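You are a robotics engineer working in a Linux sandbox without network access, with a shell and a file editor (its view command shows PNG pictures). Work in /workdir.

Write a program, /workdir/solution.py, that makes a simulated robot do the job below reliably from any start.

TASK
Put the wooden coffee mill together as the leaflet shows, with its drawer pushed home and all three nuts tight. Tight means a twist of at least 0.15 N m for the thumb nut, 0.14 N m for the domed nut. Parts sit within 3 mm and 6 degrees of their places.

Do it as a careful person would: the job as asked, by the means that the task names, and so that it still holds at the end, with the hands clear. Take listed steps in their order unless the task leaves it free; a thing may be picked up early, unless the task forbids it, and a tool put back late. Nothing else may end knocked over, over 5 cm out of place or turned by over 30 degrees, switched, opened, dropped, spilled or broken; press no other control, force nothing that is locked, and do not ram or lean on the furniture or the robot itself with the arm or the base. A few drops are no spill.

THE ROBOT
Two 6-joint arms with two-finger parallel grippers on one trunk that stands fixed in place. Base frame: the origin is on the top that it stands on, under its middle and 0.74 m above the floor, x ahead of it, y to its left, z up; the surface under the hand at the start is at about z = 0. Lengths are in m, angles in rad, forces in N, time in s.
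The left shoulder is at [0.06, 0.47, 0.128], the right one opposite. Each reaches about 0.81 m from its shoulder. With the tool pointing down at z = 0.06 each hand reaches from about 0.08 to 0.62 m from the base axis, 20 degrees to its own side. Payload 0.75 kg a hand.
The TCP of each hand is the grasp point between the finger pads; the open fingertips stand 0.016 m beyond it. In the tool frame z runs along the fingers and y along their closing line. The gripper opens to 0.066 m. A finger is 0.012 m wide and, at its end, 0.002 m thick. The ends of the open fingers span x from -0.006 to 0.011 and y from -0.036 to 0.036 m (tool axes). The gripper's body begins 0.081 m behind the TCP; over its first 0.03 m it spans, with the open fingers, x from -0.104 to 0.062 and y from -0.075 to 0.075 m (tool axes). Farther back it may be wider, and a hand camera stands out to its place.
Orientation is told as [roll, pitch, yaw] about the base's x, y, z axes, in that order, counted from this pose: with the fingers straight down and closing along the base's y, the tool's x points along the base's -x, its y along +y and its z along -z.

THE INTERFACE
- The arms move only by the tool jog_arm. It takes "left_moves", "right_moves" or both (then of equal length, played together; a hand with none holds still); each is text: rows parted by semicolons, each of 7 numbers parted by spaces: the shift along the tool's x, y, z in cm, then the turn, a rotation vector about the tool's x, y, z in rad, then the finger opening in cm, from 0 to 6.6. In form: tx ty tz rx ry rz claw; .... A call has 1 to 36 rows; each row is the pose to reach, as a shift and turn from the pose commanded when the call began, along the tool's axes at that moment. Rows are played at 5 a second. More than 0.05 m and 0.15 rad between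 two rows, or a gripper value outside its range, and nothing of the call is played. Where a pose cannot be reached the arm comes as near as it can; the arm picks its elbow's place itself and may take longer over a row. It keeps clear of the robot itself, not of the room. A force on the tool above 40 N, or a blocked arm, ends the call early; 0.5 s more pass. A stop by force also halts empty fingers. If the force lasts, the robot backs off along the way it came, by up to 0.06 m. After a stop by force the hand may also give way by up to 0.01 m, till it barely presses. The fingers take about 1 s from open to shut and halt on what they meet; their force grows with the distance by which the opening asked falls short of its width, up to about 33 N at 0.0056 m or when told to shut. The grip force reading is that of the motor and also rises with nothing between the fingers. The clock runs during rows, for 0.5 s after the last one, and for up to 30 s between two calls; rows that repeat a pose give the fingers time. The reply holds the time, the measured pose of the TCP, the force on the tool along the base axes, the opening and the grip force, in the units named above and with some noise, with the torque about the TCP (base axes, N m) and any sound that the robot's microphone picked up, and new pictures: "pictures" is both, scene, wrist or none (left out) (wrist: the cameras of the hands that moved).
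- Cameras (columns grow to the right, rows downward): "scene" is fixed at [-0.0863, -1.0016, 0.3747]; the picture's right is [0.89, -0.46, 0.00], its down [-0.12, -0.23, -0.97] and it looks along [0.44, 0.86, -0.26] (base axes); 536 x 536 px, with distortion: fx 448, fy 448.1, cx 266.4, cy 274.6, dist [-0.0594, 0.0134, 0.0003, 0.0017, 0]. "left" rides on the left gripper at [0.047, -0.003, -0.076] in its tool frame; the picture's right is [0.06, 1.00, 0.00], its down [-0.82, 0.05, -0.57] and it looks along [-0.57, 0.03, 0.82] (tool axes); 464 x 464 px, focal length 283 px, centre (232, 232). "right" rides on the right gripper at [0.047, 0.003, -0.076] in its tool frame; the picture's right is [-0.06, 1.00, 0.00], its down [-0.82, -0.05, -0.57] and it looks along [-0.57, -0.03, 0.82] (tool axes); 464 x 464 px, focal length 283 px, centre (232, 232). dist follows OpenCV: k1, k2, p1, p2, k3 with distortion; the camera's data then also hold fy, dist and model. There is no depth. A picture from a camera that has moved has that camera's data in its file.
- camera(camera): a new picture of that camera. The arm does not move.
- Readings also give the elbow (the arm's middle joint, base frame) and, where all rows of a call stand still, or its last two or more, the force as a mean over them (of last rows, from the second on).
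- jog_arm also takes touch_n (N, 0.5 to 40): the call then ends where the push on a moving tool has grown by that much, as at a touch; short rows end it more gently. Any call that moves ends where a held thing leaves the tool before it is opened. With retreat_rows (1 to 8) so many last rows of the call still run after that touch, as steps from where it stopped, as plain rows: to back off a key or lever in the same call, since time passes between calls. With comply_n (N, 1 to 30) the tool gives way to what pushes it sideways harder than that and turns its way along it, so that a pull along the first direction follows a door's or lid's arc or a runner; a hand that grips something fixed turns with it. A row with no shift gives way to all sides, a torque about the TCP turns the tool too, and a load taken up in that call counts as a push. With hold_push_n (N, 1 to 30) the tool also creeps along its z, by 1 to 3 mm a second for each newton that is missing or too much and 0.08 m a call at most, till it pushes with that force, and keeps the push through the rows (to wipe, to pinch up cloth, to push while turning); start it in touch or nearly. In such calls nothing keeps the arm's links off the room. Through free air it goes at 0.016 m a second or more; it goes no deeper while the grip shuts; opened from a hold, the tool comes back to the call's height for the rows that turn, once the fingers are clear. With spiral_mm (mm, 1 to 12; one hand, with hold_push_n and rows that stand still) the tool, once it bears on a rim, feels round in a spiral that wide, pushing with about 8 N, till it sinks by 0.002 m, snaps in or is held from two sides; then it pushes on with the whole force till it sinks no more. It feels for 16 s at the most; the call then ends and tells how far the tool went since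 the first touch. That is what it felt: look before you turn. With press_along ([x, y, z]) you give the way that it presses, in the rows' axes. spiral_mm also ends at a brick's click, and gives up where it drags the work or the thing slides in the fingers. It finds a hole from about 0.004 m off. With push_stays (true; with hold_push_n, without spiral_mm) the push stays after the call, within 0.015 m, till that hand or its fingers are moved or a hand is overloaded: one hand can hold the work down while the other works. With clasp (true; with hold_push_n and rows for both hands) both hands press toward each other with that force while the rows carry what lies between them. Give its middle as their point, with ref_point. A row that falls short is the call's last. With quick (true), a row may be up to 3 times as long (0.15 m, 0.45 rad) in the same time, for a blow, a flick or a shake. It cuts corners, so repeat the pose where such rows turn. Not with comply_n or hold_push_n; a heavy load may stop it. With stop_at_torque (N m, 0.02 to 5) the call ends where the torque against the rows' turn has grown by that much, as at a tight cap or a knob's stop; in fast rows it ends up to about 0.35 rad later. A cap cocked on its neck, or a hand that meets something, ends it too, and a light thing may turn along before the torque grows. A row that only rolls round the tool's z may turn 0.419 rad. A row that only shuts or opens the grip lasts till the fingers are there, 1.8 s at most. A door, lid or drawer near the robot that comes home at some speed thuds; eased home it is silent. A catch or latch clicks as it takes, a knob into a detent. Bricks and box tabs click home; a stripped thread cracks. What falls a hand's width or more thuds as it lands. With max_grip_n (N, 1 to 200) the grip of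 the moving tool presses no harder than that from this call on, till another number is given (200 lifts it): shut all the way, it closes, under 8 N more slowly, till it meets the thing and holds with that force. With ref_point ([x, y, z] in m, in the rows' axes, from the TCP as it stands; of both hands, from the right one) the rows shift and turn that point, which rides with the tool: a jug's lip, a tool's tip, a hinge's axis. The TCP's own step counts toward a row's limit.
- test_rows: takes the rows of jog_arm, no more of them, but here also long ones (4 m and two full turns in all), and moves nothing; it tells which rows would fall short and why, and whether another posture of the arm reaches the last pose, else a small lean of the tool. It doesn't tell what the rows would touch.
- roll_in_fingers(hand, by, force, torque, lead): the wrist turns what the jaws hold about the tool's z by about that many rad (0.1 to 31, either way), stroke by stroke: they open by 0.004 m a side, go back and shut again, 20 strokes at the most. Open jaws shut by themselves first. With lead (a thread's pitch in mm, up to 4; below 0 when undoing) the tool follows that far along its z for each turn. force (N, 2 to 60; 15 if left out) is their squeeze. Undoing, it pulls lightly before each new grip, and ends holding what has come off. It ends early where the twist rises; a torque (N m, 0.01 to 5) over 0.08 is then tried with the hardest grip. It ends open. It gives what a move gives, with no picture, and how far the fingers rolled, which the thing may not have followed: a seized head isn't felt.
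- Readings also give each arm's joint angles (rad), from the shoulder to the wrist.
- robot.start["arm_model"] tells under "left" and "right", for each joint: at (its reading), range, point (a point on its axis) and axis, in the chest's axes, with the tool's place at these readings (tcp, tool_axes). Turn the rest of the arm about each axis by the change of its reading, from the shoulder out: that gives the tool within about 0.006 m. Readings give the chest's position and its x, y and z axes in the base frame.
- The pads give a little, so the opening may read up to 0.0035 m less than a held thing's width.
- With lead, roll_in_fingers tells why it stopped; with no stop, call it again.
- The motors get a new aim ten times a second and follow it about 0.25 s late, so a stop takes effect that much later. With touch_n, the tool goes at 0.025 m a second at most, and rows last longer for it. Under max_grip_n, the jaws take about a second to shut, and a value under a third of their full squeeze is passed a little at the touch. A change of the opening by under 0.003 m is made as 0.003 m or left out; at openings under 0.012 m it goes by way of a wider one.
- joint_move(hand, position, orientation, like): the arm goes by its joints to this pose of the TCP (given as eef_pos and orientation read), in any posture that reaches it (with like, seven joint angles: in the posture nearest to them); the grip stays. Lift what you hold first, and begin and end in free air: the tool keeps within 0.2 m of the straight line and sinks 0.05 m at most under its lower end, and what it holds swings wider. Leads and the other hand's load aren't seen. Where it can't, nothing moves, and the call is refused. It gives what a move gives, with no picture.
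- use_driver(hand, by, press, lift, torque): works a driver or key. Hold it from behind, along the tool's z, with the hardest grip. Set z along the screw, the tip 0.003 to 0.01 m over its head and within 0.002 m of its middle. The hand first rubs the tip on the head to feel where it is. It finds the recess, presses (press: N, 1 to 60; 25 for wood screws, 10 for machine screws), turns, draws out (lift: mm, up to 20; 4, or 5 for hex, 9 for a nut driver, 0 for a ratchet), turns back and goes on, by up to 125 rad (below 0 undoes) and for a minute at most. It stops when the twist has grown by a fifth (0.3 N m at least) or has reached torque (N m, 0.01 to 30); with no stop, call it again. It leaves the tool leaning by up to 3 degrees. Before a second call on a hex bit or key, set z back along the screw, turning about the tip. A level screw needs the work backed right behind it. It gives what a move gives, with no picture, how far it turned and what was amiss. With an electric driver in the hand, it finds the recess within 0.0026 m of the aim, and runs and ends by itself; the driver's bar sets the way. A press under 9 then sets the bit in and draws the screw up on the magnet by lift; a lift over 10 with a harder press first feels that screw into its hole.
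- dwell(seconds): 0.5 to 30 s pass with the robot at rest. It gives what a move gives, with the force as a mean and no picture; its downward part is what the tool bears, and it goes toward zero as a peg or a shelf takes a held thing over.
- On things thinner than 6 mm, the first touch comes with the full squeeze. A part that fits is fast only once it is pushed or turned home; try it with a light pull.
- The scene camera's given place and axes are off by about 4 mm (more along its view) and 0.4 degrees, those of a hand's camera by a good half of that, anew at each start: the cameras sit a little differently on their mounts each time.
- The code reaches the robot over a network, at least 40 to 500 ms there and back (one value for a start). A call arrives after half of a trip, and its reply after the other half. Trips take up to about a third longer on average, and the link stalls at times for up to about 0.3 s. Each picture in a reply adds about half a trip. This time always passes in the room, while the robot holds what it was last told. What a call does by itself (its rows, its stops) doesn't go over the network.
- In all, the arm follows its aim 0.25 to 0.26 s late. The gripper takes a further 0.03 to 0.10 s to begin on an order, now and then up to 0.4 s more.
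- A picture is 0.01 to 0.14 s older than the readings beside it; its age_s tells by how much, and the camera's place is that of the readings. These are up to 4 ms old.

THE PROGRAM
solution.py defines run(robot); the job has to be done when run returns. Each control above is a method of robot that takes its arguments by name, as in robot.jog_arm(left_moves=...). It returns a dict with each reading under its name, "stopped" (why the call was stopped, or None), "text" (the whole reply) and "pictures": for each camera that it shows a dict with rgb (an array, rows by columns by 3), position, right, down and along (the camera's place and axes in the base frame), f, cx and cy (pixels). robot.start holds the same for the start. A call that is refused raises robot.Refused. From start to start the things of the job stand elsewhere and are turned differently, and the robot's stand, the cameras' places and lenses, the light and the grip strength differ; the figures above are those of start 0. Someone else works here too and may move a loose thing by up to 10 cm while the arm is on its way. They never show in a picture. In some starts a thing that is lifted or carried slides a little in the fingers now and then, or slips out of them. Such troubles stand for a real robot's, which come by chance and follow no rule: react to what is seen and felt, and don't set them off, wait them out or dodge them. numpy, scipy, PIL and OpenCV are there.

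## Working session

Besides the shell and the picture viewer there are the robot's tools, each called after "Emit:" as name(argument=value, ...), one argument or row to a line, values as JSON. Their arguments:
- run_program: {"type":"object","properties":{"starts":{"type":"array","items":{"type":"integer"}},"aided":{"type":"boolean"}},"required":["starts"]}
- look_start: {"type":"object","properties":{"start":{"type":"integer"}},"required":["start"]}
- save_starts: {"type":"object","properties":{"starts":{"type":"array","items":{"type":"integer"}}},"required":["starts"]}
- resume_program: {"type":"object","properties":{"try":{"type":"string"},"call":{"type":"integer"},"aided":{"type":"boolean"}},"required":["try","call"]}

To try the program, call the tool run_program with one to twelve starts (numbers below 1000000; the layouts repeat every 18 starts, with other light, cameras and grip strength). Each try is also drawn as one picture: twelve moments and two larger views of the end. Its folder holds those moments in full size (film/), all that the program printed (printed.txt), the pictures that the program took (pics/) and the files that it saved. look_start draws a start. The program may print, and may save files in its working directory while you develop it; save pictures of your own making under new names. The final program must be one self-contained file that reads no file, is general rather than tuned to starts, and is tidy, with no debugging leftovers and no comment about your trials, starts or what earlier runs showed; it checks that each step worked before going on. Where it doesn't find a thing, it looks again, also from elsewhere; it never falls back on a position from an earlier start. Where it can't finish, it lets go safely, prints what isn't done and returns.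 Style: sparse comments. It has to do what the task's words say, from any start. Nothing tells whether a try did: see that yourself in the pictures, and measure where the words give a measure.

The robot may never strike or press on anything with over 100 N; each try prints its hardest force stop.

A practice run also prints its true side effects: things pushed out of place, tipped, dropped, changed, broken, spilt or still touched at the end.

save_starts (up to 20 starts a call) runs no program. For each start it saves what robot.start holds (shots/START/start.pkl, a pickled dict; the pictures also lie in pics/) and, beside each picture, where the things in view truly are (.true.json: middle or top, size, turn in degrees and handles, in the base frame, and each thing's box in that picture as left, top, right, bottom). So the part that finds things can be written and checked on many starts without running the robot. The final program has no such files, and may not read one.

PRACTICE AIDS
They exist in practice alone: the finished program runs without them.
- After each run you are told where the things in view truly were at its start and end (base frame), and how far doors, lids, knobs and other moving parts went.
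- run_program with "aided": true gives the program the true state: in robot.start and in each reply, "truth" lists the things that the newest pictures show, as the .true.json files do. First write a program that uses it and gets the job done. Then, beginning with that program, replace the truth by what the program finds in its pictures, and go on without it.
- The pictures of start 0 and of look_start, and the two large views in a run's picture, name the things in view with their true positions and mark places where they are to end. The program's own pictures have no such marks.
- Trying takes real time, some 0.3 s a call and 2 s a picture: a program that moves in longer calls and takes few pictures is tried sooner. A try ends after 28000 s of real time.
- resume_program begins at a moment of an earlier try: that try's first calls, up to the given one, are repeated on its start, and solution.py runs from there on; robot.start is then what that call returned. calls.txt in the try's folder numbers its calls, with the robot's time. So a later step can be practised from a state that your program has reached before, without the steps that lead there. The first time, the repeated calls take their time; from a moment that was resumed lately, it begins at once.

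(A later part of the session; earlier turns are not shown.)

View /workdir/runs/048_start215/film.png

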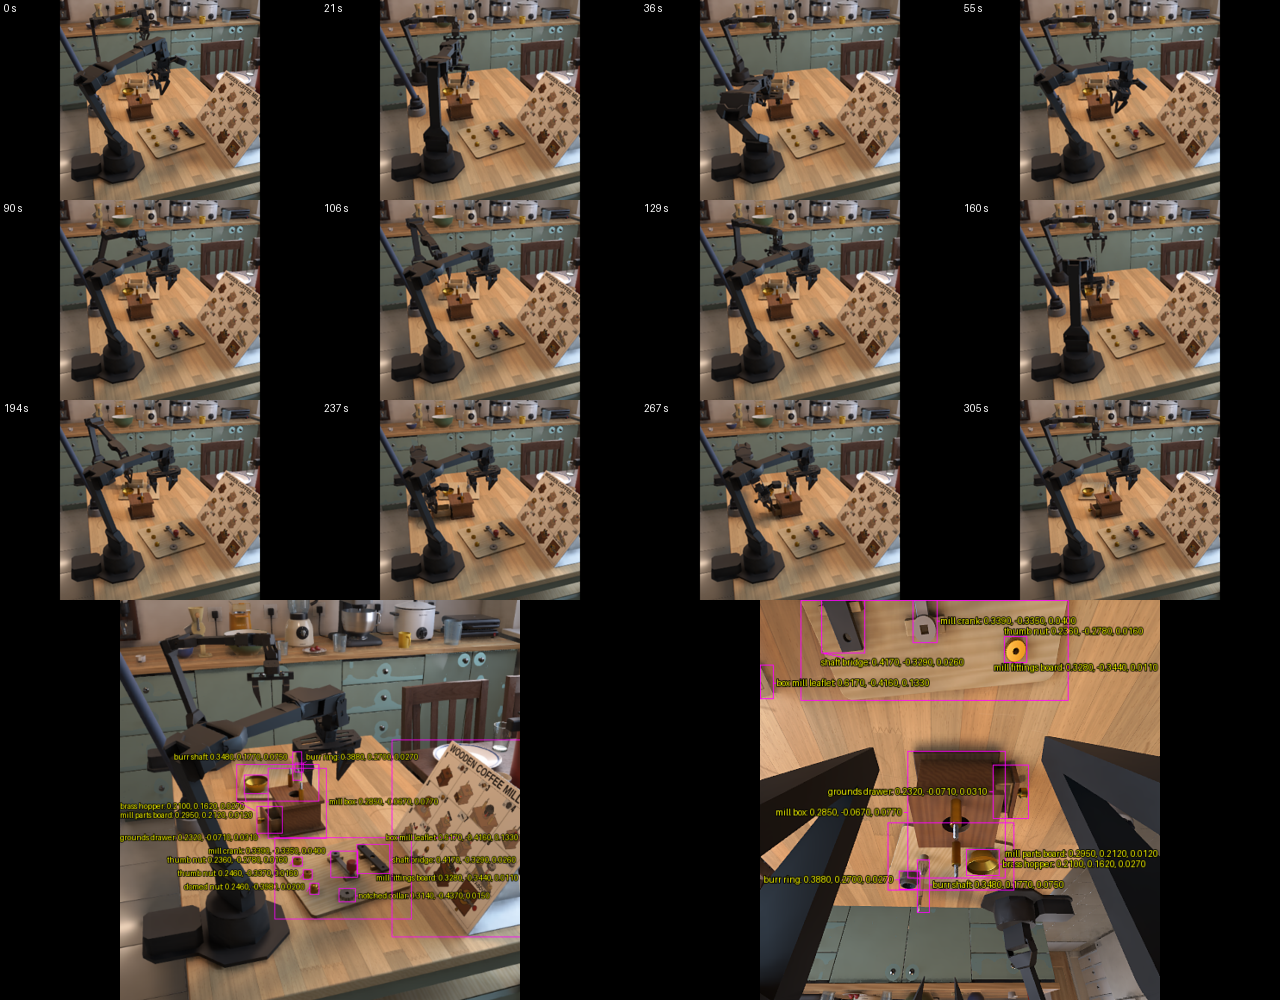

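```bash
cd /workdir && sed -n 420,700p dev/job.py; cat dev/fin.py
```

```text
            arm.move(shift(z=top - reached) @ arm.T, 0.006)
        raise Trouble('the %s does not go on' % part.name)

    def seated(self, view, part):
        """Whether the view shows the part at its seat."""
        B = self.sight_box(view)
        T = B @ part.seat @ spin(yaw_of(inv(B) @ part.T))
        spread = freedom(T, (0.7, 0.7, 2.5), (1, 1 + 20 * part.droop, 4 if part.period else 0))
        found = best(fit([view], part.shape, T @ pose(rotation((0, droop, 0)), (0, 0, 0.03 * droop)), spread,
                         self.around(T, [part]), (8, 6, 4, 2.5)) for droop in {0, part.droop, 1.3 * part.droop})
        note('seated', part.name, '%.2f' % found.score, found.count, (difference(found.T, T) * 1000).round(1), show=(view, [(part.shape, found.T)] + self.around(T, [part])))
        if found.score < 0.35 or not part.seated(inv(B @ part.seat) @ found.T):
            return False
        part.T = self.box.T @ part.seat @ spin(yaw_of(inv(B) @ found.T))
        return True

    def centre_on(self, arm, nut, depth=0.0, wind=-WIND):
        """Put the open fingers round a nut on its thread, depth from the middle of the last joint."""
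        arm.opening = nut.width + 0.018
        arm.roll(wind - arm.q[5])
        centre = apply(self.sight_box(arm.look()) @ nut.seat, (0, 0, 0.019))
        miss = arm.settle(tool_pose(centre, heading(arm.T)) @ shift(-depth), 0.0006, 0.001)
        arm.relax(0)
        if norm(miss[:3]) > 0.004:
            raise Trouble('the fingers do not get round the %s' % nut.name)

    def shut_on(self, arm, nut):
        arm.grip(0)
        if abs(arm.width - nut.width + 0.0015) > 0.0015:
            note('bad hold', arm.width)
            return False
        return True

    def run_down(self, arm, nut):
        """Turn a nut, stroke by stroke, until it is felt to seat."""
        self.centre_on(arm, nut)
        for _ in range(4 + int(max(nut.to_turn, 0) / (2 * WIND))):
            if not self.shut_on(arm, nut):
                self.centre_on(arm, nut)
                continue
            start = arm.q[5]
            quick = np.clip(nut.to_turn - 1, 0, WIND - start)
            free = (quick < 0.1 or arm.roll(quick, 0.25, stop_at_torque=0.1))
            free = free and (WIND - arm.q[5] < 0.1 or arm.roll(WIND - arm.q[5], 0.08, stop_at_torque=0.1))
            nut.to_turn -= arm.q[5] - start
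            arm.grip(nut.width + 0.009)
            if not free:
                break
            arm.roll(-WIND - arm.q[5])
        note('run down, left %.1f' % nut.to_turn)

    def stroke(self, arm, torque):
        """A short turn; tells whether the wrist felt that torque."""
        felt = not arm.roll(0.53, 0.06, stop_at_torque=torque) and 'torque' in str(arm.reply['stopped'])
        note('stroke', torque, felt, arm.width, arm.reply['right_torque'][2], arm.reply['right_ft_force'][2], 'q6 %.2f' % (arm.q[5] + WIND), *[t['yaw'] for n, t in truth(SPY[0].last).items() if 'nut' in n and t['centre'][2] > 0.1])
        return felt

    def twist(self, arm, nut, torques):
        """Twist a seated nut, each time with a fresh hold in the middle of the pads, until a torque is felt."""
        for k, torque in enumerate(torques):
            self.centre_on(arm, nut, 0.003, 0.13 * k - WIND)
            felt = self.shut_on(arm, nut) and self.stroke(arm, torque)
            arm.grip(nut.width + 0.009)
            if felt:
                return True
        return False

    def bear_down(self, arm, nut):
        """Twist a nut on which the grip alone slips, with the fingertips pressed on its shoulder."""
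        shoulder = apply(self.sight_box(arm.look()) @ nut.seat, (0, 0, nut.shoulder + 0.0157))
        arm.move(shift(z=shoulder[2] + 0.012 - arm.T[2, 3]) @ arm.T, 0.005)
        arm.roll(-WIND - arm.q[5])
        goal = tool_pose(shoulder, heading(arm.T)) @ shift(-0.004)
        arm.grip(0.018)
        arm.settle(shift(z=0.005) @ goal, 0.0005)
        arm.go_on(shift(z=-0.014) @ goal, 0.003)
        if isinstance(nut, DomedNut):
            arm.grip(0)
        note('bear', (difference(arm.T, goal) * 1000).round(1)[:3])
        felt = self.stroke(arm, 0.18)
        arm.opening = arm.width + 0.004
        arm.relax(0)
        arm.move(shift(z=0.008) @ goal, 0.004)
        arm.grip(nut.width + 0.018)
        return felt

    def tighten(self, arm, nut):
        """Twist a nut as hard as the fingers can; tells whether it is seated."""
        if not self.twist(arm, nut, [0.1]):
            return False
        if (self.twist(arm, nut, TORQUES) or any(self.bear_down(arm, nut) for _ in range(4))
                or self.twist(arm, nut, [nut.torque] * 4)):
            return True
        if not self.twist(arm, nut, [0.11] * 2):
            return False
        print('The fingers slip on the %s before %.2f N m is felt.' % (nut.name, nut.torque))
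        return True

    def start_thread(self, arm, nut):
        arm.relax(0.5)
        start, nut.to_turn = arm.q[5], 2 * np.pi * nut.thread / nut.pitch
        arm.roll(WIND - start, 0.25, stop_at_torque=0.1)
        nut.to_turn -= arm.q[5] - start
        nut.T, arm.load = self.box.T @ nut.seat, None
        arm.grip(nut.width + 0.018)
        arm.relax(0)

    def screw_on(self, arm, nut):
        above = apply(self.box.T @ nut.seat, (0, 0, 0.045))
        nut.to_turn = max(nut.to_turn, 2 * np.pi * (inv(self.box.T @ nut.seat) @ nut.T)[2, 3] / nut.pitch)
        nut.T = self.box.T @ nut.seat
        if norm(arm.T[:2, 3] - above[:2]) > 0.005:
            arm.opening = nut.width + 0.018
            self.travel(arm, tool_pose(above, arm.bearing(above)))
        for _ in range(4):
            self.run_down(arm, nut)
            tell(NAMES[nut.name], 'crank', 'mill box')
            nut.tight = self.tighten(arm, nut)
            if nut.tight:
                arm.move(shift(z=0.025) @ arm.T, 0.005)
                return
        nut.mounted = False
        if nut.astray and nut.reversible and nut.to_turn < -40:
            self.take_back(arm, nut)
        raise Trouble('the %s does not come tight' % nut.name)

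    def take_back(self, arm, nut):
        """Lift a nut off its post: one that spins freely after a fall is upside down."""
        spot = spin(yaw_of(nut.T), nut.origin - nut.middle)
        self.pick(arm, nut, min((G for G, _ in nut.grasps()), key=lambda G: self.strain(arm, nut.T @ G)), nut.width)
        self.set_down(arm, spot)
        nut.reverse()

    def bar_crank(self):
        """Hold the shut left fingers level in the way of the crank's knob."""
        arm, centre = self.left, self.box.T[:3, 3]
        plane = shift(*centre) @ spin(arm.bearing(centre))
        goal = plane @ tool_pose((-0.084, 0, 0.178), 0, 1.3)
        arm.opening = 0
        # The wrist is straightened in the plane of the arm, where it cannot flip.
        way = [plane @ tool_pose((-0.2, 0, 0.22), 0, 0.2), goal @ shift(z=-0.06)]
        for T in way:
            self.travel(arm, T)
        self.way_back = way[::-1]
        arm.move(goal, 0.01)

    def unbar_crank(self):
        if self.way_back:
            self.left.move(self.way_back[0], 0.01)
            self.travel(self.left, self.way_back[1])
        self.way_back = None

    def turn_crank(self, nut):
        """Turn the crank, by its nut, to where the leaflet shows it."""
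        arm, crank = self.right, self.crank
        for tolerance in (0.03, 0.03, 0.04, 0.05, 0.06):
            arm.opening = OPEN
            centre = self.box.T[:3, 3] + (0, 0, 0.16)
            view = self.look_at(arm, centre, arm.bearing(centre), 0.75, 0.22)
            if view is None:
                break
            seat = self.sight_box(view) @ crank.seat
            found = best(fit([view], crank.shape, T, freedom(T, (0.7, 0.7, 0.7), (0.5, 2, 4)),
                             self.around(T, [crank]), (8, 4, 2.5))
                         for _, T in search([view], crank.shape, seat, 0.002, crank.turns(0.07)))
            angle = yaw_of(inv(seat) @ found.T)
            note('crank at %.0f' % np.degrees(angle), '%.2f' % found.score, found.count, show=(view, [(crank.shape, found.T)]))
            tell('crank')
            crank.T = self.box.T @ crank.seat @ spin(angle)
            if found.score < FOUND:
                break
            if abs(angle) < tolerance:
                return
            angle = (angle + 0.7) % (2 * np.pi) - 0.7
            above = tool_pose(apply(self.box.T @ nut.seat, (0, 0, 0.045)), arm.bearing(centre))
            arm.opening = nut.width + 0.018
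            self.travel(arm, above)
            self.centre_on(arm, nut, wind=-angle / 2)
            if self.shut_on(arm, nut):
                arm.roll(angle, 0.12, stop_at_torque=0.12)
                crank.T = self.box.T @ crank.seat
            arm.grip(nut.width + 0.018)
            arm.move(shift(z=0.025) @ arm.T, 0.005)
        raise Trouble('the crank is not where the leaflet shows it')

    def sight_key(self, arm):
        """How the square on the shaft is turned."""
        arm.opening = OPEN
        top = self.box.T[:3, 3] + (0, 0, 0.15)
        view = self.look_at(arm, top, arm.bearing(top), 0.6, 0.16)
        if view:
            seat = self.sight_box(view) @ Shaft.seat
            found = best(fit([view], Shaft.mark, seat @ spin(turn), freedom(seat, (0.7, 0.7, 0.5), (0, 0, 6)),
                             self.around(seat, [self.shaft]), (4, 2.5)) for turn in self.shaft.turns(np.radians(10)))
            note('key %.0f' % np.degrees(wrap(yaw_of(inv(seat) @ found.T), np.pi / 2)), '%.2f' % found.score, found.count, show=(view, [(Shaft.shape, found.T)]))
            tell('burr shaft')
            if found.score > FOUND:
                self.shaft.T = self.box.T @ Shaft.seat @ spin(yaw_of(inv(seat) @ found.T))

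    def mount(self, arm, part):
        if part is self.collar:
            self.sight_key(arm)
        G, seat = self.plan(arm, part)
        self.pick(arm, part, G, part.width)
        self.place(arm, part, seat)
        if part.thread:
            self.start_thread(arm, part)
        else:
            self.release(arm)
        part.mounted = True

    def check(self, arm, part):
        """See that a part sits in its place, from a second side if need be."""
        arm.grip(OPEN)
        seated = self.seated(arm.look(), part)
        tell(NAMES[part.name], 'mill box')
        target = apply(self.box.T @ part.seat, part.middle)
        if not seated and not any(self.seated(view, part) for view in self.close_views(arm, target, 0.18)):
            part.mounted = part.tight = False
            raise Trouble('the %s does not sit in its place' % part.name)

    def step(self, arm, part):
        """One step of the leaflet, taken up from wherever it has got to."""
        if part is self.drawer:
            if not part.mounted:
                self.fit_drawer()
            self.push_drawer()
            if not self.workable(self.box.T, -0.003):
                self.slide_box(next(self.box_poses()))
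            return
        self.park(self.left if arm is self.right else self.right)
        if isinstance(part, DomedNut) and not part.tight:
            self.bar_crank()
        if not part.mounted:
            self.mount(arm, part)
        if part.thread and not part.tight:
            self.screw_on(arm, part)
        self.check(arm, part)
        if isinstance(part, DomedNut):
            self.unbar_crank()
            self.park(self.left)
            self.turn_crank(part)

    def let_go(self, arm):
        """Put down what the hand holds and draw it back."""
        if arm is self.left:
            self.unbar_crank()
        if arm.load:
            arm.move(shift(z=0.03) @ arm.T, 0.006)
            self.set_down(arm, arm.load[0].T)
        arm.grip(min(max(arm.opening, arm.width + 0.008), OPEN))

    def complete(self, part):
        arm = self.arms[part.hand]
        for attempt in range(ATTEMPTS):
            try:
                if attempt:
                    for hand in self.arms.values():
                        self.let_go(hand)
                    self.park(self.left if arm is self.right else self.right)
                    arm.opening = OPEN
                    self.find_box(arm)
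                if not part.mounted and (attempt or part.T is None):
                    self.retrieve(arm, part)
                return self.step(arm, part)
            except Trouble as trouble:
                print('Trouble with the %s: %s.' % (part.name, trouble))
                tell(NAMES[part.name], 'mill box')
        for hand in self.arms.values():
            self.let_go(hand)
        raise Trouble('the %s is not done' % part.name)

    def prepare(self):
        self.park(self.left)
        for arm in (self.right, self.left):
            self.calibrate(arm)
            self.survey(arm)
            self.park(arm)
        self.home = self.box.T


def run(robot):
    job, done = Job(robot), 0
    try:
        job.prepare()
        for part in job.steps:
            job.complete(part)
            done += 1
    except (Trouble, robot.Refused) as trouble:
        print('Giving up: %s.' % trouble)
    for arm in job.arms.values():
        try:
            job.let_go(arm)
            job.park(arm)
        except (Trouble, robot.Refused) as trouble:
            print('The %s hand is not clear: %s.' % (arm.name, trouble))
    if done < len(job.steps):
        print('Not done: %s.' % ', '.join(part.name for part in job.steps[done:]))
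    else:
        print('The mill is together.')
```

```bash
cd /workdir && cat dev/kin.py dev/arm.py
```

```text
class Chain:
    """Kinematics of one arm in the base frame, with the errors found by calibration."""
    USED = [0, 1, 3, 4, 5, 6]
    # One-sigma errors: joint offsets, give under gravity, shift and turn of the foot, and of the camera mount.
    SIGMA = np.r_[0.03, 0.02, 0.03, 0.06, 0.06, 0.06, 0, 0.002, 0.004, 0.02, 0.02, 0,
                  0.008, 0.008, 0.005, 0.006, 0.006, 0, [0.002] * 3, [0.004] * 3]

    def __init__(self, model, chest):
        self.q0 = np.array(model['at'])[self.USED]
        self.lo, self.hi = np.array(model['range'])[self.USED].T
        self.points = np.array(model['point'])[self.USED] + chest
        axes = np.array(model['axis'])[self.USED]
        self.axes = axes / np.linalg.norm(axes, axis=1, keepdims=True)
        self.tool = pose(Rot.from_matrix(np.array(model['tool_axes']).T).as_matrix(), np.array(model['tcp']) + chest)
        self.shoulder = self.points[1]
        self.errors = np.zeros(len(self.SIGMA))

    def links(self, q):
        T, axes, points = np.eye(4), [], []
        for axis, point, angle in zip(self.axes, self.points, q - self.q0):
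            axes.append(T[:3, :3] @ axis)
            points.append(apply(T, point))
            R = rotation(axis * angle)
            T = T @ pose(R, point - R @ point)
        return T @ self.tool, np.array(axes), np.array(points)

    def read(self, q):
        return self.links(q)[0]

    def gravity(self, q):
        T, axes, p = self.links(q)
        centres = np.array([0.3 * p[1] + 0.7 * p[2], *(p[2:5] + p[3:]) / 2, apply(T, (-0.01, 0, -0.1))])
        weights = np.outer([0.8, 0.35, 0.4, 0.12, 0.6], (0, 0, -9.81))
        return np.array([0] + [np.cross(centres[j - 1:] - p[j], weights[j - 1:]).sum(0) @ axes[j] for j in range(1, 6)])

    def true(self, q):
        e = self.errors
        T = self.read(q + e[:6] + e[6:12] * self.gravity(q))
        R = rotation(e[15:18])
        return pose(R, e[12:15] + self.shoulder - R @ self.shoulder) @ T

    def jacobian(self, q, point):
        _, axes, points = self.links(q)
        return np.hstack([np.cross(axes, point - points), axes]).T

    def solve(self, goal, q, forward=None, margin=0.0):
        """Joint readings that put the tool at goal, and whether there are any."""
        forward = forward or self.true
        for _ in range(40):
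            e = difference(goal, forward(q))
            if np.abs(e).max() < 1e-5:
                break
            J = self.jacobian(q, self.read(q)[:3, 3])
            dq = np.linalg.solve(J.T @ J + 1e-5 * np.eye(6), J.T @ e)
            q = np.clip(q + dq * min(1, 0.4 / np.abs(dq).max()), self.lo + margin, self.hi - margin)
        return q, np.abs(e).max() < 2e-4


FRICTION = np.array([0.003, 0.007, 0.006, 0.003, 0.0045, 0.003])
LOAD_FRICTION = np.array([0, 0.0017, 0, 0, 0, 0])
SAG = np.array([0, 0.0032, 0.0021, 0, 0, 0])
RUN_UP = np.array([0.012, 0.012, 0.012, 0.02, 0.015, 0.02])
EASE = (1, 0.78, 0.58, 0.41, 0.27, 0.16, 0.07, 0)
STRETCH = 0.597


class Trouble(Exception):
    """A step went wrong and may be tried again."""


class Arm:
    """One hand: moves in true coordinates, makes up for joint friction and takes pictures."""

    def __init__(self, robot, name):
        self.robot, self.name = robot, name
        self.side = 1 if name == 'left' else -1
        self.chain = Chain(robot.start['arm_model'][name], np.array(robot.start['chest position']))
        camera = robot.start['pictures'][name]
        axes = Rot.from_matrix(np.array([camera['right'], camera['down'], camera['along']]).T).as_matrix()
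        self.given_mount = inv(read_pose(robot.start, name)) @ pose(axes, camera['position'])
        self.opening = OPEN
        self.note(robot.start)
        self.forget()
        self.load, self.grasped = None, None

    @property
    def mount(self):
        return moved(self.given_mount, self.chain.errors[18:])

    @property
    def T(self):
        return self.chain.true(self.q)

    def note(self, reply):
        self.reply = reply
        joints = np.array(reply[self.name + '_joint angles'])[Chain.USED]
        self.q = self.chain.solve(read_pose(reply, self.name), joints, self.chain.read)[0]
        self.width = reply[self.name + '_grip_width']

    def lag(self, q, heading):
        """How far the command has to lie beyond q for joints that arrive with this heading."""
        load = self.chain.gravity(q)
        return heading * (FRICTION + LOAD_FRICTION * np.abs(load)) - SAG * load

    def play(self, aims, **options):
        """Send joint aims as rows; tells whether all were played."""
        origin = inv(self.chain.read(self.aim))
        steps = [origin @ self.chain.read(aim) for aim in aims]
        rows = [' '.join('%.4f' % v for v in np.r_[D[:3, 3] * 100, rotvec(D[:3, :3]), self.opening * 100])
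                for D in steps]
        return self.jog(rows, aims[-1], **options)

    def jog(self, rows, aim, **options):
        self.note(self.robot.jog_arm(**{self.name + '_moves': '; '.join(rows)}, **options))
        self.aim = aim
        slipped = self.load and ('left the tool' in self.reply['text'] or self.width < 0.0003)
        if not (slipped or self.reply['stopped'] or 'out of reach' in self.reply['text']):
            return True
        self.forget()
        if slipped:
            (part, grip), self.load = self.load, None
            part.T = self.T @ grip
            raise Trouble('the %s slipped out of the fingers' % part.name)
        return False

    def forget(self):
        self.heading, self.goal = np.zeros(6), self.q
        self.aim = self.q + self.lag(self.q, self.heading)

    def reach(self, goal, near=None):
        """Joint angles that put the tool at goal with the arm neither stretched nor folded up, or None."""
        wrist = apply(goal, (0, 0, -0.2)) - self.chain.shoulder
        if norm(wrist) > STRETCH + 0.03 or self.cramped(goal):
            return None
        if near is None:
            bearing = np.arctan2(wrist[1], wrist[0])
            twist = wrap(bearing - yaw_of(goal @ pose(DOWN)))
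            near = np.array([-self.side * bearing, 0.2, 1.4, 0, 1.55, -self.side * twist])
        q, ok = self.chain.solve(goal, near, margin=0.06)
        return q if ok and self.stretch(q) < STRETCH else None

    def cramped(self, goal):
        """Whether the hand at goal comes too near the arm's own foot."""
        points = apply(goal, HAND) - self.chain.shoulder
        return np.linalg.norm(np.maximum(points, (-1, -1, 0)), axis=1).min() < 0.1

    def stretch(self, q):
        return norm(self.chain.links(q)[2][4] - self.chain.shoulder)

    def line(self, goal, step=0.03, start=None):
        """Joint angles along the straight line to goal."""
        q = self.q if start is None else start
        T = self.chain.true(q)
        d = difference(goal, T)
        n = int(np.ceil(max(norm(d[:3]) / step, norm(d[3:]) / min(0.11, 8 * step), 1e-6)))
        path = [q]
        for k in range(1, n + 1):
            q, ok = self.chain.solve(moved(T, d * k / n), q, margin=0.03)
            if not ok:
                raise Trouble('the %s hand cannot reach there' % self.name)
            path.append(q)
        return path

    def sweep(self, a, b, step=0.03):
        """Joint angles evenly between a and b, near enough for one row each."""
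        poses = [self.chain.read(q) for q in np.linspace(a, b, 7)]
        d = np.array([difference(A, B) for A, B in zip(poses, poses[1:])])
        rows = 6 * max(np.linalg.norm(d[:, :3], axis=1).max() / step, np.linalg.norm(d[:, 3:], axis=1).max() / 0.11)
        return list(np.linspace(a, b, int(rows) + 2))

    def follow(self, path, learn=1.0, hold=1, **options):
        """Go along joint angles. In free air, learn takes up that share of what is missed at the end."""
        aims, travel = [], np.zeros(6)
        for a, b in zip(path, path[1:]):
            self.heading = np.clip(self.heading + (b - a) / 0.001, -1, 1)
            travel = np.where((b - a) * travel >= 0, travel, 0) + b - a
            aims.append(b + self.lag(b, self.heading))
        aims = self.sweep(self.aim, aims[0], 0.045)[1:-1] + aims + aims[-1:] * hold
        while aims:
            count = 36 if len(aims) <= 36 else 30
            if not self.play(aims[:count], **options):
                raise Trouble('the %s hand was stopped: %s' % (self.name, self.reply['stopped'] or 'out of reach'))
            aims = aims[count:]
        self.goal = path[-1]
        self.aim = self.aim + learn * (np.abs(travel) > 0.004) * np.clip(self.q - self.goal, -0.01, 0.01)

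    def move(self, goal, step=0.03, **options):
        self.follow(self.line(goal, step), **options)

    def go_on(self, goal, step=0.001, learn=0.0, **options):
        """Slowly on to goal from where the last move was meant to end."""
        self.follow(self.line(goal, step, self.goal), learn, **options)

    def settle(self, goal, tolerance=0.0004, height=0.002, back=(0, 0, 0.008)):
        """Come in on goal slowly and with every joint running, as a joint at rest sticks."""
        q = self.line(goal)[-1]
        run_up = self.line(shift(*back) @ goal, start=q)[-1] - q
        J = self.chain.jacobian(q, goal[:3, 3])[:3]
        for j in np.nonzero(np.abs(run_up) < RUN_UP)[0]:
            sign = np.sign(run_up[j]) if abs(run_up[j]) > 0.004 else -1 if J[:2, j] @ (J @ run_up)[:2] > 0 else 1
            run_up[j] = sign * RUN_UP[j]
        for slack in (1, 1, 1.25, 1.5, 1.75, 2, 2.5, 3):
            self.follow(self.sweep(self.q, q + run_up, 0.015) + [q + run_up * s for s in EASE], learn=0.7)
            miss = difference(self.T, goal)
            blocked = slack > 1 and norm(miss[:3]) > 0.008
            if blocked or norm(miss[:2]) < slack * tolerance and abs(miss[2]) < slack * height:
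                break
        note('settled', slack, (miss * 1000).round(1)[:3])
        return miss

    def relax(self, share=0.5):
        """Take back the push of a command that lies beyond what the tool touches."""
        self.goal = self.q
        self.play([self.q + self.lag(self.q, share * self.heading)] * 2)

    def roll(self, angle, step=0.4, **options):
        """Turn the last joint alone; tells whether it went all the way."""
        for part in np.diff(np.linspace(0, angle, int(abs(angle) / step / 34) + 2)):
            shares = np.linspace(0, 1, int(abs(part) / step) + 2)[1:]
            rows = ['0 0 0 0 0 %.4f %.4f' % (s * part, self.opening * 100) for s in [*shares, 1]]
            if not self.jog(rows, self.aim + np.eye(6)[5] * part, **options):
                return False
        return True

    def grip(self, opening):
        self.opening = opening
        if not self.play([self.aim] * 2):
            self.play([self.aim] * 2)

    def look(self):
        reply = self.robot.camera(camera=self.name)
        if self.name + '_eef_pos' in reply:
            self.note(reply)
        view = View(reply['pictures'][self.name], self.T @ self.mount)
        view.q, view.width, view.tool = self.q, self.width, self.T
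        view.cover(finger_areas(self.width), inv(self.mount))
        return view

    def aimed(self, target, yaw, tilt, distance):
        """The tool pose from which the camera looks at target, tilt away from straight down."""
        T = tool_pose((0, 0, 0), yaw, tilt - CAMERA_TILT)
        camera = T @ self.mount
        return shift(*(np.array(target) - distance * camera[:3, 2] - camera[:3, 3])) @ T

    def bearing(self, p):
        return np.arctan2(*(np.array(p[:2]) - self.chain.shoulder[:2])[::-1])


class Calibration:
    """Finds both arms' errors from sightings of things that stand upright at a known height."""

    def __init__(self, arms):
        self.arms, self.sightings, self.marks, self.fingers = arms, [], [], {}
        self.covariance = np.eye(len(Chain.SIGMA) * len(arms))

    def new_mark(self, T):
        self.marks.append(T)
        return len(self.marks) - 1

    def camera_jacobian(self, arm, q, point):
        """How the errors, in sigmas, move what the camera sees at point."""
        J = arm.chain.jacobian(q, point)
        tool = arm.chain.true(q)
        blocks = [J, J * arm.chain.gravity(q)]
        for R, pivot in ((np.eye(3), arm.chain.shoulder), (tool[:3, :3], (tool @ arm.mount)[:3, 3])):
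            blocks.append(np.block([[R, np.cross(R.T, point - pivot).T], [np.zeros((3, 3)), R]]))
        return np.hstack(blocks) * Chain.SIGMA

    def doubt(self, arm, q, point):
        n, k = len(Chain.SIGMA), self.arms.index(arm)
        J = self.camera_jacobian(arm, q, point)
        return J @ self.covariance[k * n:k * n + n, k * n:k * n + n] @ J.T

    def add(self, arm, view, found, mark):
        floor = np.diag(np.r_[[0.0003] * 3, [0.002] * 3] ** 2)
        weight = np.linalg.cholesky(np.linalg.inv(4 * found.covariance + floor)).T
        self.sightings.append((arm, view.q, inv(view.T) @ found.T, weight, mark))

    def solve(self):
        n = len(Chain.SIGMA)
        first = n * len(self.arms)
        size = first + 3 * len(self.marks)
        scale = np.maximum(Chain.SIGMA, 1e-9)
        for _ in range(4):
            H = np.diag(np.r_[np.ones(first), np.ones(size - first) * 1e-2])
            g = np.r_[np.concatenate([arm.chain.errors / scale for arm in self.arms]), np.zeros(size - first)]
            for k, arm in enumerate(self.arms):
                if arm.name in self.fingers:
                    offset, weight = self.fingers[arm.name]
                    J, part = weight * Chain.SIGMA[18:], slice(k * n + 18, k * n + n)
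                    H[part, part] += J.T @ J
                    g[part] += J.T @ weight @ (arm.chain.errors[18:] - offset)
            self.misfit = []
            for arm, q, seen, weight, mark in self.sightings:
                T, k = arm.chain.true(q) @ arm.mount @ seen, self.arms.index(arm)
                r = weight @ difference(T, self.marks[mark])
                J = np.zeros((6, size))
                J[:, k * n:k * n + n] = weight @ self.camera_jacobian(arm, q, T[:3, 3])
                J[:, first + 3 * mark:first + 3 * mark + 3] = -weight[:, [0, 1, 5]]
                self.misfit.append(norm(r))
                trust = 1 if _ < 2 else 1 / (1 + (norm(r) / 5) ** 2)
                H += trust * J.T @ J
                g += trust * J.T @ r
            step = -np.linalg.solve(H, g)
            for k, arm in enumerate(self.arms):
                arm.chain.errors = arm.chain.errors + step[k * n:k * n + n] * Chain.SIGMA
            for m, (x, y, turn) in enumerate(step[first:].reshape(-1, 3)):
                self.marks[m] = moved(self.marks[m], np.array([x, y, 0, 0, 0, turn]))
        self.covariance = np.linalg.inv(H)[:first, :first]
```

```bash
cd /workdir && cat dev/cell.py; ls runs/048_start215; cut -c1-150 runs/048_start215/calls.txt | tail -45
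```

```text
FIXED = [drum(48, 0, 45), drum(35, 45, 105), drum(22, 105, 160, -15), drum(22, 160, 220, -45), drum(22, 220, 300, -85),
         *(prism(150, 260, z, z + 45, 622 + 0.7 * z, -390) for z in range(0, 270, 45))]
UNSEEN = {'left': prism(140, 160, 0, 138, 320, 270), 'right': prism(140, 160, 0, 60, 320, -330)}
FLOOR = 0.024
MARGIN = 0.015
FOUND = 0.42
LIKELY = 0.47
SURE = 0.52
NOTHING = Fit(np.eye(4), 0.0, 0)
MIDDLE = spin(-np.pi / 2, (0.245, -0.04, 0))
SIDES = {'left': (0.32, 0.24), 'right': (0.32, -0.33)}
BOX_VIEWS = ((0, 0.85, 0.3), (0.7, 0.65, 0.26), (1.4, 0.6, 0.24), (0, 0.45, 0.22), (-0.7, 0.65, 0.24),
             (-1.3, 0.6, 0.23), (-0.8, 1.1, 0.25), (0, 1.2, 0.27), (0.6, 1.1, 0.26), (0, 0.7, 0.2))
TABLE_VIEWS = ((0, 0.06, 0, 0.35), (0, -0.06, 0, 0.35), (0.04, 0, 0.8, 0.6), (-0.04, 0, 1.5, 0.5))
CLOSE_VIEWS = ((0, 0.6), (1, 0.6), (-1, 0.6), (0, 0.15), (2, 0.6), (-2, 0.6), (1.2, 0.2), (-1.2, 0.2), (3, 0.5))


def upright(T, z):
    return spin(yaw_of(T), (T[0, 3], T[1, 3], z))


def best(fits):
    return max(fits, key=lambda f: f.score, default=NOTHING)


class Cell:
    """The two arms, what stands where, and clear ways between."""

    def __init__(self, robot):
        self.left, self.right = Arm(robot, 'left'), Arm(robot, 'right')
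        self.arms = {'left': self.left, 'right': self.right}
        self.calibration = Calibration([self.left, self.right])
        self.box, self.drawer, self.shaft, self.collar, self.crank = Box(), Drawer(), Shaft(), Collar(), Crank()
        self.steps = [self.drawer, Ring(), self.shaft, Hopper(), Bridge(), ThumbNut(-0.05), ThumbNut(0.05),
                      self.collar, self.crank, DomedNut()]
        self.boards = {'left': LeftBoard(), 'right': RightBoard()}
        self.unseen = dict(UNSEEN)

    def standing(self, skip=()):
        held = [arm.load[0] for arm in self.arms.values() if arm.load]
        return [p for p in [self.box] + self.steps if p.T is not None and p not in held and p not in skip]

    def room(self, points, skip=()):
        """Least distance from points to anything that stands about."""
        centre = (points.min(0) + points.max(0)) / 2
        radius = norm(points.max(0) - centre)
        least = 0.04
        things = [(np.eye(4), FIXED + list(self.unseen.values()))] + [(inv(p.T), p.solids) for p in self.standing(skip)]
        for T, solids in things:
            near = [s for s in solids if distance(apply(T, [centre]), s)[0] < radius + least]
            if near:
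                local = apply(T, points)
                least = min(least, *(distance(local, s).min() for s in near))
        return least

    def ground(self, points):
        """Each point's distance from the table and the boards."""
        return np.min([points[:, 2]] + [distance(apply(inv(board.T), points), solid) for board in self.boards.values()
                                        if board.T is not None for solid in board.solids], axis=0)

    def clear(self, arm, q):
        if q is None:
            return False
        T = arm.chain.true(q)
        points = apply(T, hand_points(arm.width if arm.load else arm.opening))
        if arm.load:
            part, grip = arm.load
            points = np.vstack([points] + [apply(shift(z=-dip) @ T @ grip, part.points) for dip in {0, part.dip}])
        return min(self.room(points), points[:, 2].min() - FLOOR) > MARGIN

    def route(self, arm, goal, step=0.03):
        """Joint angles up, across and down to goal, no higher than needed."""
        def rise(way):
            T = shift(z=0.015) @ arm.chain.true(way[-1])
            inward = np.r_[(arm.chain.shoulder - T[:3, 3])[:2], 0]
            for back in (0, 0.015, 0.03, 0.05, -0.05, -0.1):
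                q = arm.reach(shift(*inward * back) @ T, way[-1])
                if q is not None and T[2, 3] < 0.45:
                    return way.append(q)
            raise Trouble('the %s hand finds no clear way' % arm.name)

        end = arm.reach(goal, arm.q if norm(difference(goal, arm.T)[3:]) < 0.5 else None)
        end = arm.reach(goal) if end is None else end
        if end is None:
            raise Trouble('the %s hand cannot reach there' % arm.name)
        ways = [arm.q], [end]
        for way in ways:
            while not self.clear(arm, way[-1]):
                rise(way)
        while True:
            across = arm.sweep(ways[0][-1], ways[1][-1], step)
            if all(self.clear(arm, q) for q in across[1:-1]):
                return ways[0][:-1] + across + ways[1][-2::-1]
            rise(min(ways, key=lambda way: arm.chain.true(way[-1])[2, 3]))

    def travel(self, arm, goal, **options):
        arm.follow(self.route(arm, goal), **options)

    def park(self, arm):
        """Out of the other hand's way, with the box in view."""
        arm.opening = OPEN
        goal = tool_pose((0.3, 0.3 * arm.side, 0.25), -1.7 * arm.side, 0.2)
        if norm(difference(goal, arm.T)) > 0.03:
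            self.travel(arm, goal)

    def look_from(self, arm, goal):
        self.travel(arm, goal, hold=2)
        return arm.look()

    def look_at(self, arm, target, yaw, tilt, away):
        """A picture of target from about that direction, or None if the arm cannot get there."""
        for more in (0, 0.15, 0.3, 0.45):
            goal = arm.aimed(target, yaw, tilt + more, away + 0.08 * more)
            if self.clear(arm, arm.reach(goal)):
                return self.look_from(arm, goal)
        return None


class Sight(Cell):
    """Finds the box and the parts in the hand cameras' pictures."""

    def around(self, T, skip=()):
        """Shapes near T that may hide a part of it."""
        things = [(p.shape, p.T) for p in self.standing(skip) if norm(p.T[:2, 3] - T[:2, 3]) < 0.13 + p.radius]
        return things + [(arm.load[0].shape, arm.T @ arm.load[1]) for arm in self.arms.values()
                         if arm.load and arm.load[0] not in skip]

    def calibrate(self, arm):
        """Learn the arm's errors from views of the box and of its own fingers."""
        cal, B, count = self.calibration, MIDDLE if self.box.T is None else self.box.T, 0
        for turn, tilt, away in BOX_VIEWS:
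            centre = B[:3, 3] + (0, 0, 0.1)
            view = self.look_at(arm, centre, arm.bearing(centre) - arm.side * turn, tilt, away)
            if view is None:
                continue
            doubt = cal.doubt(arm, view.q, B[:3, 3])
            if not cal.marks:
                places = search([view], Box.shape, B, 0.13, np.radians(np.arange(-75, 76, 7.5)), keep=5)
                spread = spread_of(doubt + np.diag([0.003, 0.003, 0, 0, 0, 0.06]) ** 2)
            else:
                radius = 3 * np.sqrt(doubt[0, 0] + doubt[1, 1]) + 0.005
                turns = (-0.1, 0, 0.1) if radius > 0.03 else (0,)
                places = search([view], Box.shape, B, min(radius, 0.07), turns, keep=3)
                spread = spread_of(4 * doubt + np.diag([0.003, 0.003, 0.003, 0.02, 0.02, 0.03]) ** 2)
            found = best(fit([view], Box.shape, T, spread, reaches=(8, 6, 4, 2.5)) for _, T in places)
            found = fit([view], Box.shape, found.T, freedom(found.T, (10, 10, 10), (5, 5, 5)), reaches=(3, 2.5))
            if found.score < 0.5:
                note('cal missed', arm.name, turn, tilt, '%.2f' % found.score, show=(view, [(Box.shape, found.T)]))
                continue
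            if not cal.marks:
                cal.new_mark(upright(found.T, 0))
            cal.add(arm, view, found, 0)
            cal.solve()
            B = self.box.T = cal.marks[0]
            count += 1
        if count < 3:
            raise Trouble('the %s camera does not find the box' % arm.name)
        self.sight_fingers(arm)
        self.box.T = cal.marks[0]
        note('cal', arm.name, count, 'views, misfit %.1f' % max(cal.misfit))

    def sight_fingers(self, arm):
        offsets, weights = [], []
        for yaw, lean in ((-0.5, -0.2), (-1.2, -0.3), (0.2, -0.4)):
            self.travel(arm, tool_pose((0.3, 0.3 * arm.side, 0.22), yaw * arm.side, lean))
            for opening in (0.025, OPEN):
                arm.grip(opening)
                view = arm.look()
                view.T, view.covered = np.eye(4), np.zeros_like(view.covered)
                T = inv(arm.mount)
                spread = about(freedom(T, (1.5, 1.2, 1.8), (0.2, 0.2, 0.2)), T, np.zeros(3))
                starts = [T @ shift(x, y) for x in (0, -0.002, 0.002) for y in (0, -0.002, 0.002)]
                found = best(fit([view], finger_edges(arm.width), S, spread, reaches=(8, 6, 4, 2.5), prior=T)
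                             for S in starts)
                change = np.block([[-np.eye(3), -np.cross(found.T[:3, 3], np.eye(3)).T],
                                   [np.zeros((3, 3)), -np.eye(3)]])
                change = np.kron(np.eye(2), arm.mount[:3, :3]) @ change
                covariance = 4 * change @ found.covariance @ change.T + np.diag([0.0002] * 3 + [0.002] * 3) ** 2
                note('fingers', arm.name, '%.2f' % found.score, (difference(inv(found.T), arm.mount) * 1000).round(1))
                if found.score > 0.7:
                    offsets.append(difference(inv(found.T), arm.given_mount))
                    weights.append(np.linalg.inv(covariance))
            if len(offsets) > 1:
                break
        if offsets:
            weight = sum(weights)
            offset = np.linalg.solve(weight, sum(w @ o for w, o in zip(weights, offsets)))
            self.calibration.fingers[arm.name] = offset, np.linalg.cholesky(weight).T
            self.calibration.solve()

    def match(self, view, part, T, others=()):
        """The part fitted near T in one view; its score counts the mark too."""
        turn = 5 if part.period or abs(T[2, 2]) < 0.9 else 0
        found = fit([view], part.shape, T, freedom(np.eye(4), (3, 3, 1.2), (0.3, 0.3, turn)), others, (5, 3, 2.5))
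        if part.mark and found.count:
            spread = freedom(T, (0.2, 0.2, 0), (0, 0, 0))
            mark = fit([view], part.mark, found.T, spread, [(part.shape, found.T), *others], (2.5,))
            if mark.count > 5:
                found.score = 0.65 * found.score + 0.35 * mark.score
        return found

    def judge(self, views, part, T):
        """The part slid along its ground to suit all the views."""
        fits = [self.match(view, part, T, self.around(T, [part])) for view in views]
        counts, scores = np.array([(f.count, f.score) for f in fits]).T
        shares = counts / [max(len(view.samples(part.shape, T, everywhere=True)[0]), 20) for view in views]
        shares[shares < 0.4] = 0
        weights = shares * scores ** 4 + 1e-9
        step = weights @ [difference(f.T, T) for f in fits] / weights.sum()
        return Fit(moved(T, step * (1, 1, 0, 0, 0, 1)), (shares @ scores + 0.15) / (shares.sum() + 0.5), counts.sum())

    def candidates(self, views, part, place, radius, heights, postures=(np.eye(4),)):
        """Likely poses of a part that rests at one of the heights, the best first."""
        found = []
        for posture in postures:
            turns = part.turns(np.radians(7.5 if part.period > 2 else 30))
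            if abs(posture[2, 2]) < 0.99:
                turns = np.arange(0, 2 * np.pi, min(0.4, 0.007 / part.radius))
            for z in heights:
                places = search(views, part.shape.at(posture), shift(*place[:2], z), radius, turns, keep=6, detail=60)
                found += [self.judge(views, part, T @ posture) for _, T in places if self.vacant(part, T @ posture)]
        return sorted(found, key=lambda f: -f.score)

    def vacant(self, part, T):
        return self.room(apply(T, [part.middle]), [part]) > 0.002

    def table_views(self, arm, place):
        arm.opening = OPEN
        views = [self.look_at(arm, (place[0] + x, place[1] + y * arm.side, BOARD), -turn * arm.side, tilt, 0.3)
                 for x, y, turn, tilt in TABLE_VIEWS]
        return [view for view in views if view]

    def survey(self, arm):
        """Look over an arm's side of the table and share out what is seen among its parts."""
        place, board = SIDES[arm.name], self.boards[arm.name]
        views = self.table_views(arm, place)
        if not views:
            raise Trouble('the %s camera cannot look over its side' % arm.name)
        del self.unseen[arm.name]
        turns = np.radians(np.arange(-21, 22, 3.5))
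        places = search(views, board.shape, spin(yaw_of(MIDDLE), (*place, 0)), 0.1, turns, detail=80)
        found = best(fit(views, board.shape, T, freedom(T, (4, 4, 0), (0, 0, 2))) for _, T in places)
        note('survey board', '%.2f' % found.score)
        board.T = found.T if found.score > FOUND else None
        choices = [(0.0, [])]
        for part in (p for p in self.steps if p.hand == arm.name):
            found = self.candidates(views, part, place, 0.18, [part.rest])
            if best(found).score < FOUND:
                found = self.candidates(views, part, place, 0.18, {BOARD, 0.0} - {part.rest})
            note('survey', part.name, *['%.2f' % f.score for f in found[:5]])
            choices += [(gain + f.score - FOUND, taken + [(part, f.T)]) for gain, taken in choices for f in found[:5]
                        if f.score > FOUND and not any(part.overlaps(f.T, p, U) or p.overlaps(U, part, f.T)
                                                       or norm((f.T - U)[:2, 3]) < 0.015 for p, U in taken)]
            choices = sorted(choices, key=lambda c: -c[0])[:40]
        for part, T in choices[0][1]:
            part.T = T

    def close_views(self, arm, target, away):
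        """Three pictures of target from different sides, with the box out of the way."""
        arm.opening, views = OPEN, []
        for turn, tilt in CLOSE_VIEWS:
            yaw = arm.bearing(target) - turn * arm.side
            eye = (arm.aimed(target, yaw, tilt, away) @ arm.mount)[:3, 3]
            if len(views) < 3 and not hidden(np.array([target - eye]), [(Box.shape, shift(*-eye) @ self.box.T)])[0]:
                views += filter(None, [self.look_at(arm, target, yaw, tilt, away)])
        return views

    def over_mill(self, place):
        return np.abs(apply(inv(self.box.T), place)[:2]).max() < 0.06

    def inspect(self, arm, part, place, radius):
        """Look closely at a place, on the table or on the mill, for the part in any posture."""
        on_mill = self.over_mill(place)
        target = apply(self.box.T, (0, 0, 0.13)) if on_mill else np.r_[place[:2], BOARD + part.middle[2] / 2]
        views = self.close_views(arm, target, 0.14 + (0.06 if on_mill else radius) + part.radius / 2)
        if len(views) < 2:
            return NOTHING
        if on_mill:
            seat = self.sight_box(views[0]) @ part.seat
            found = self.candidates(views, part, self.box.T[:2, 3], 0.07, [0.095], part.postures())[:2]
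            for height in np.arange(0, max(part.entries, default=0) + 0.004, 0.005):
                places = search(views, part.shape, shift(z=height) @ seat, 0.012, part.turns(0.13), keep=1, detail=60)
                found += [self.judge(views, part, T) for _, T in places]
        else:
            found = self.candidates(views, part, place, radius, {0.0, BOARD, part.rest}, part.postures())
        found.sort(key=lambda f: -f.score)
        leaning = [self.lean_fit(views, part, f.T) for f in found[:3]]
        resting, leaning = best(found), best(f for f in leaning if on_mill or self.vacant(part, f.T))
        found = leaning if leaning.score > resting.score + 0.04 else resting
        note('inspect', part.name, len(views), '%.2f/%.2f' % (resting.score, leaning.score), found.count, 'tilt %.0f' % np.degrees(tilt_of(found.T)), (apply(found.T, part.middle) * 1000).round(), show=(views[0], [(part.shape, found.T)]))
        return found if found.count >= 80 else NOTHING

    def lean_fit(self, views, part, T):
        """The part fitted near T at any height and slant."""
        middle, others = apply(T, part.middle), self.around(T, [part])
        spread = about(freedom(np.eye(4), (4, 4, 5), (10, 10, 10)), T, middle)
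        step = min(0.35, 0.012 / part.radius)
        starts = [shift(*middle) @ pose(rotation((x, y, 0))) @ shift(*-middle) @ T
                  for x, y in step * np.array([(0, 0), (1, 0), (-1, 0), (0, 1), (0, -1)])]
        found = best(fit(views, part.shape, S, spread, others, (10, 7, 4)) for S in starts)
        return self.judge(views, part, fit(views, part.shape, found.T, spread, others, (5, 3, 2.5)).T)

    def sightings(self, arm, part, last):
        """Look for a part where it was last, then along its way, on the mill and round about."""
        centre, side = self.box.T[:3, 3], np.r_[SIDES[arm.name], 0]
        regions = [side, centre + (-0.1, 0.08 * arm.side, 0), centre + (0.15, 0.08 * arm.side, 0)]
        if last is not None:
            last = apply(last, part.middle)
            if last[2] < 0.08 or self.over_mill(last):
                yield self.inspect(arm, part, last, 0.04)
            regions.insert(0, last if part.origin is None else (last + part.origin) / 2)
        tried = []
        for region in regions:
            views = self.table_views(arm, region)
            found = self.candidates(views, part, region, 0.17, (0.0, BOARD), part.postures()) if views else []
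            note('scan', part.name, region[:2], *['%.2f' % f.score for f in found[:5]])
            for f in found[:6]:
                place = apply(f.T, part.middle)
                if f.score > max(0.3, found[0].score - 0.1) and all(norm(place - p) > 0.025 for p in tried):
                    tried.append(place)
                    yield self.inspect(arm, part, place, 0.02)
            if region is regions[0]:
                yield self.inspect(arm, part, centre, 0.06)

    def find(self, arm, part):
        last, part.T, found = part.T, None, NOTHING
        for sighting in self.sightings(arm, part, last):
            found = best([found, sighting])
            if found.score > SURE:
                break
        if found.score < LIKELY:
            raise Trouble('the %s is not to be seen' % part.name)
        part.T, part.astray = found.T, True

    def sight_box(self, view, B=None):
        """The box as this view shows it; B is a pose seen a moment ago, to be corrected only a little."""
        others = self.around(self.box.T, [self.box])
        found = None
        if B is not None:
            found = fit([view], Box.shape, B, freedom(B, (0.5, 0.5, 0.4), (0.1, 0.1, 0.2)), others, (3, 2.5))
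        if not found or found.score < 0.55:
            B = self.box.T
            found = fit([view], Box.shape, B, freedom(B, (4, 4, 1), (0.3, 0.3, 2)), others, (12, 6, 4, 2.5))
        if found.score < 0.82:
            farther = self.seek_box(view, 0.022, np.radians(np.arange(-9, 10, 3)))
            found = farther if farther.score > found.score + 0.05 else found
        note('box', '%.2f' % found.score, found.count, (difference(found.T, self.box.T) * 1000).round(1)[[0, 1, 2, 5]], show=(view, [(Box.shape, found.T)] + others))
        if found.score < 0.45 or found.count < 60:
            raise Trouble('the box is not where it was')
        self.move_box(found.T)
        return found.T

    def seek_box(self, view, radius, turns):
        B = self.box.T
        mounted = [(p.shape, inv(B) @ p.T) for p in self.steps if p.mounted]
        held = [(arm.load[0].shape, arm.T @ arm.load[1]) for arm in self.arms.values() if arm.load]
        mill = total([Box.shape] + [shape.at(T) for shape, T in mounted])
        return best(fit([view], Box.shape, T, freedom(T, (3, 3, 1), (0.3, 0.3, 3)),
                        held + [(shape, T @ X) for shape, X in mounted], (6, 4, 2.5))
                    for _, T in search([view], mill, B, radius, turns))

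    def find_box(self, arm):
        """Look for the box from farther off, wherever it may have got to."""
        centre = self.box.T[:3, 3] + (0, 0, 0.06 if arm.load else 0.1)
        for turn in (0, 0.7, -0.7):
            view = self.look_at(arm, centre, arm.bearing(centre) + turn, 0.8, 0.3)
            if view:
                found = self.seek_box(view, 0.12, np.radians(np.arange(-45, 46, 7.5)))
                note('find box', '%.2f' % found.score, found.count, (difference(found.T, self.box.T) * 1000).round(1)[[0, 1, 2, 5]], show=(view, [(Box.shape, found.T)]))
                if found.score > 0.5:
                    return self.move_box(found.T)
        raise Trouble('the box is not to be seen')

    def move_box(self, T):
        T = upright(T, 0)
        for part in self.steps:
            if part.mounted:
                part.T = T @ inv(self.box.T) @ part.T
        self.box.T = T

    def sight_part(self, view, part):
        """A loose part's pose, corrected from a close view."""
        turns = {0: (0,), np.pi / 2: np.radians(np.arange(-45, 45, 10))}.get(part.period, (-0.1, 0, 0.1))
        turns = turns if tilt_of(part.T) < 0.1 else (0,)
        others = self.around(part.T, [part])
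        places = search([view], part.shape, part.T, 0.012, turns, keep=6)
        found = best(self.match(view, part, T, others) for _, T in places)
        note('refind', part.name, '%.2f' % found.score, (difference(found.T, part.T) * 1000).round(1)[[0, 1, 2, 5]], show=(view, [(part.shape, found.T)]))
        if found.score < FOUND:
            raise Trouble('the %s is not where it was' % part.name)
        return found.T

    def sight_load(self, arm, view):
        """Correct the pose of the part in the hand, which may have slid in the fingers."""
        part = arm.load[0]

        def near(T, shifts, turns):
            spread = freedom(view.tool, shifts, np.multiply(turns, (1, 1, part.period > 0)))
            return fit([view], part.shape, T, about(spread, T, (view.tool @ PADS)[:3, 3]), reaches=(8, 6, 4, 2.5))

        found = near(view.tool @ arm.grasped[-1], (1.2, 0.7, 0.8), (1.2, 2, 3))
        slides = [(0, z, roll, pitch) for z in (0, 0.004, 0.008)
                  for roll, pitch in ((0, 0), (0.06, 0), (-0.06, 0), (0, 0.13), (0, -0.13))]
        slides += [(x, z, 0, 0) for x in (-0.004, 0.004) for z in (0, 0.005)]
        starts = [PADS @ pose(rotation((roll, pitch, 0)), (x, 0, z)) @ inv(PADS) @ arm.grasped[0]
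                  for x, z, roll, pitch in slides]
        slid = best(near(view.tool @ T, (2.5, 0.7, 2.5), (2, 6, 4)) for T in starts + [arm.load[1]])
        note('load', '%.2f/%.2f' % (found.score, slid.score), found.count, (difference(inv(view.tool) @ found.T, arm.grasped[0]) * 1000).round(1), (difference(inv(view.tool) @ slid.T, arm.grasped[0]) * 1000).round(1) if slid.score > found.score + 0.03 else '', show=(view, [(part.shape, found.T)]))
        if slid.score > found.score + 0.05:
            found = slid
            arm.grasped.append(inv(view.tool) @ found.T)
        arm.load = part, inv(view.tool) @ found.T
        return found.score

calls.txt
film
film.png
pics
printed.txt
solution.py
98 226.5 s jog_arm
99 226.6 s camera
100 227.6 s camera
101 231.9 s jog_arm
102 234.5 s jog_arm
103 237.2 s jog_arm
104 239.3 s jog_arm
105 243.4 s jog_arm
106 243.5 s camera
107 248.7 s jog_arm
108 249.7 s jog_arm
109 251.6 s jog_arm
110 253.4 s jog_arm
111 253.5 s camera
112 256.9 s jog_arm
113 259.5 s jog_arm
114 266.9 s jog_arm
115 268.6 s jog_arm
116 270.2 s jog_arm
117 270.3 s camera
118 272.4 s jog_arm
119 273.5 s jog_arm
120 277.2 s jog_arm
121 277.3 s camera
122 279.5 s jog_arm
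123 280.5 s jog_arm
124 281.9 s jog_arm
125 282.0 s camera
126 284.2 s jog_arm
127 285.2 s jog_arm
128 286.6 s jog_arm
129 286.7 s camera
130 288.9 s jog_arm
131 290.0 s jog_arm
132 291.3 s jog_arm
133 291.4 s camera
134 293.8 s jog_arm
135 294.8 s jog_arm
136 296.1 s jog_arm
137 296.2 s camera
138 298.4 s jog_arm
139 299.4 s jog_arm
140 300.5 s jog_arm
141 303.4 s jog_arm
142 304.5 s jog_arm
```

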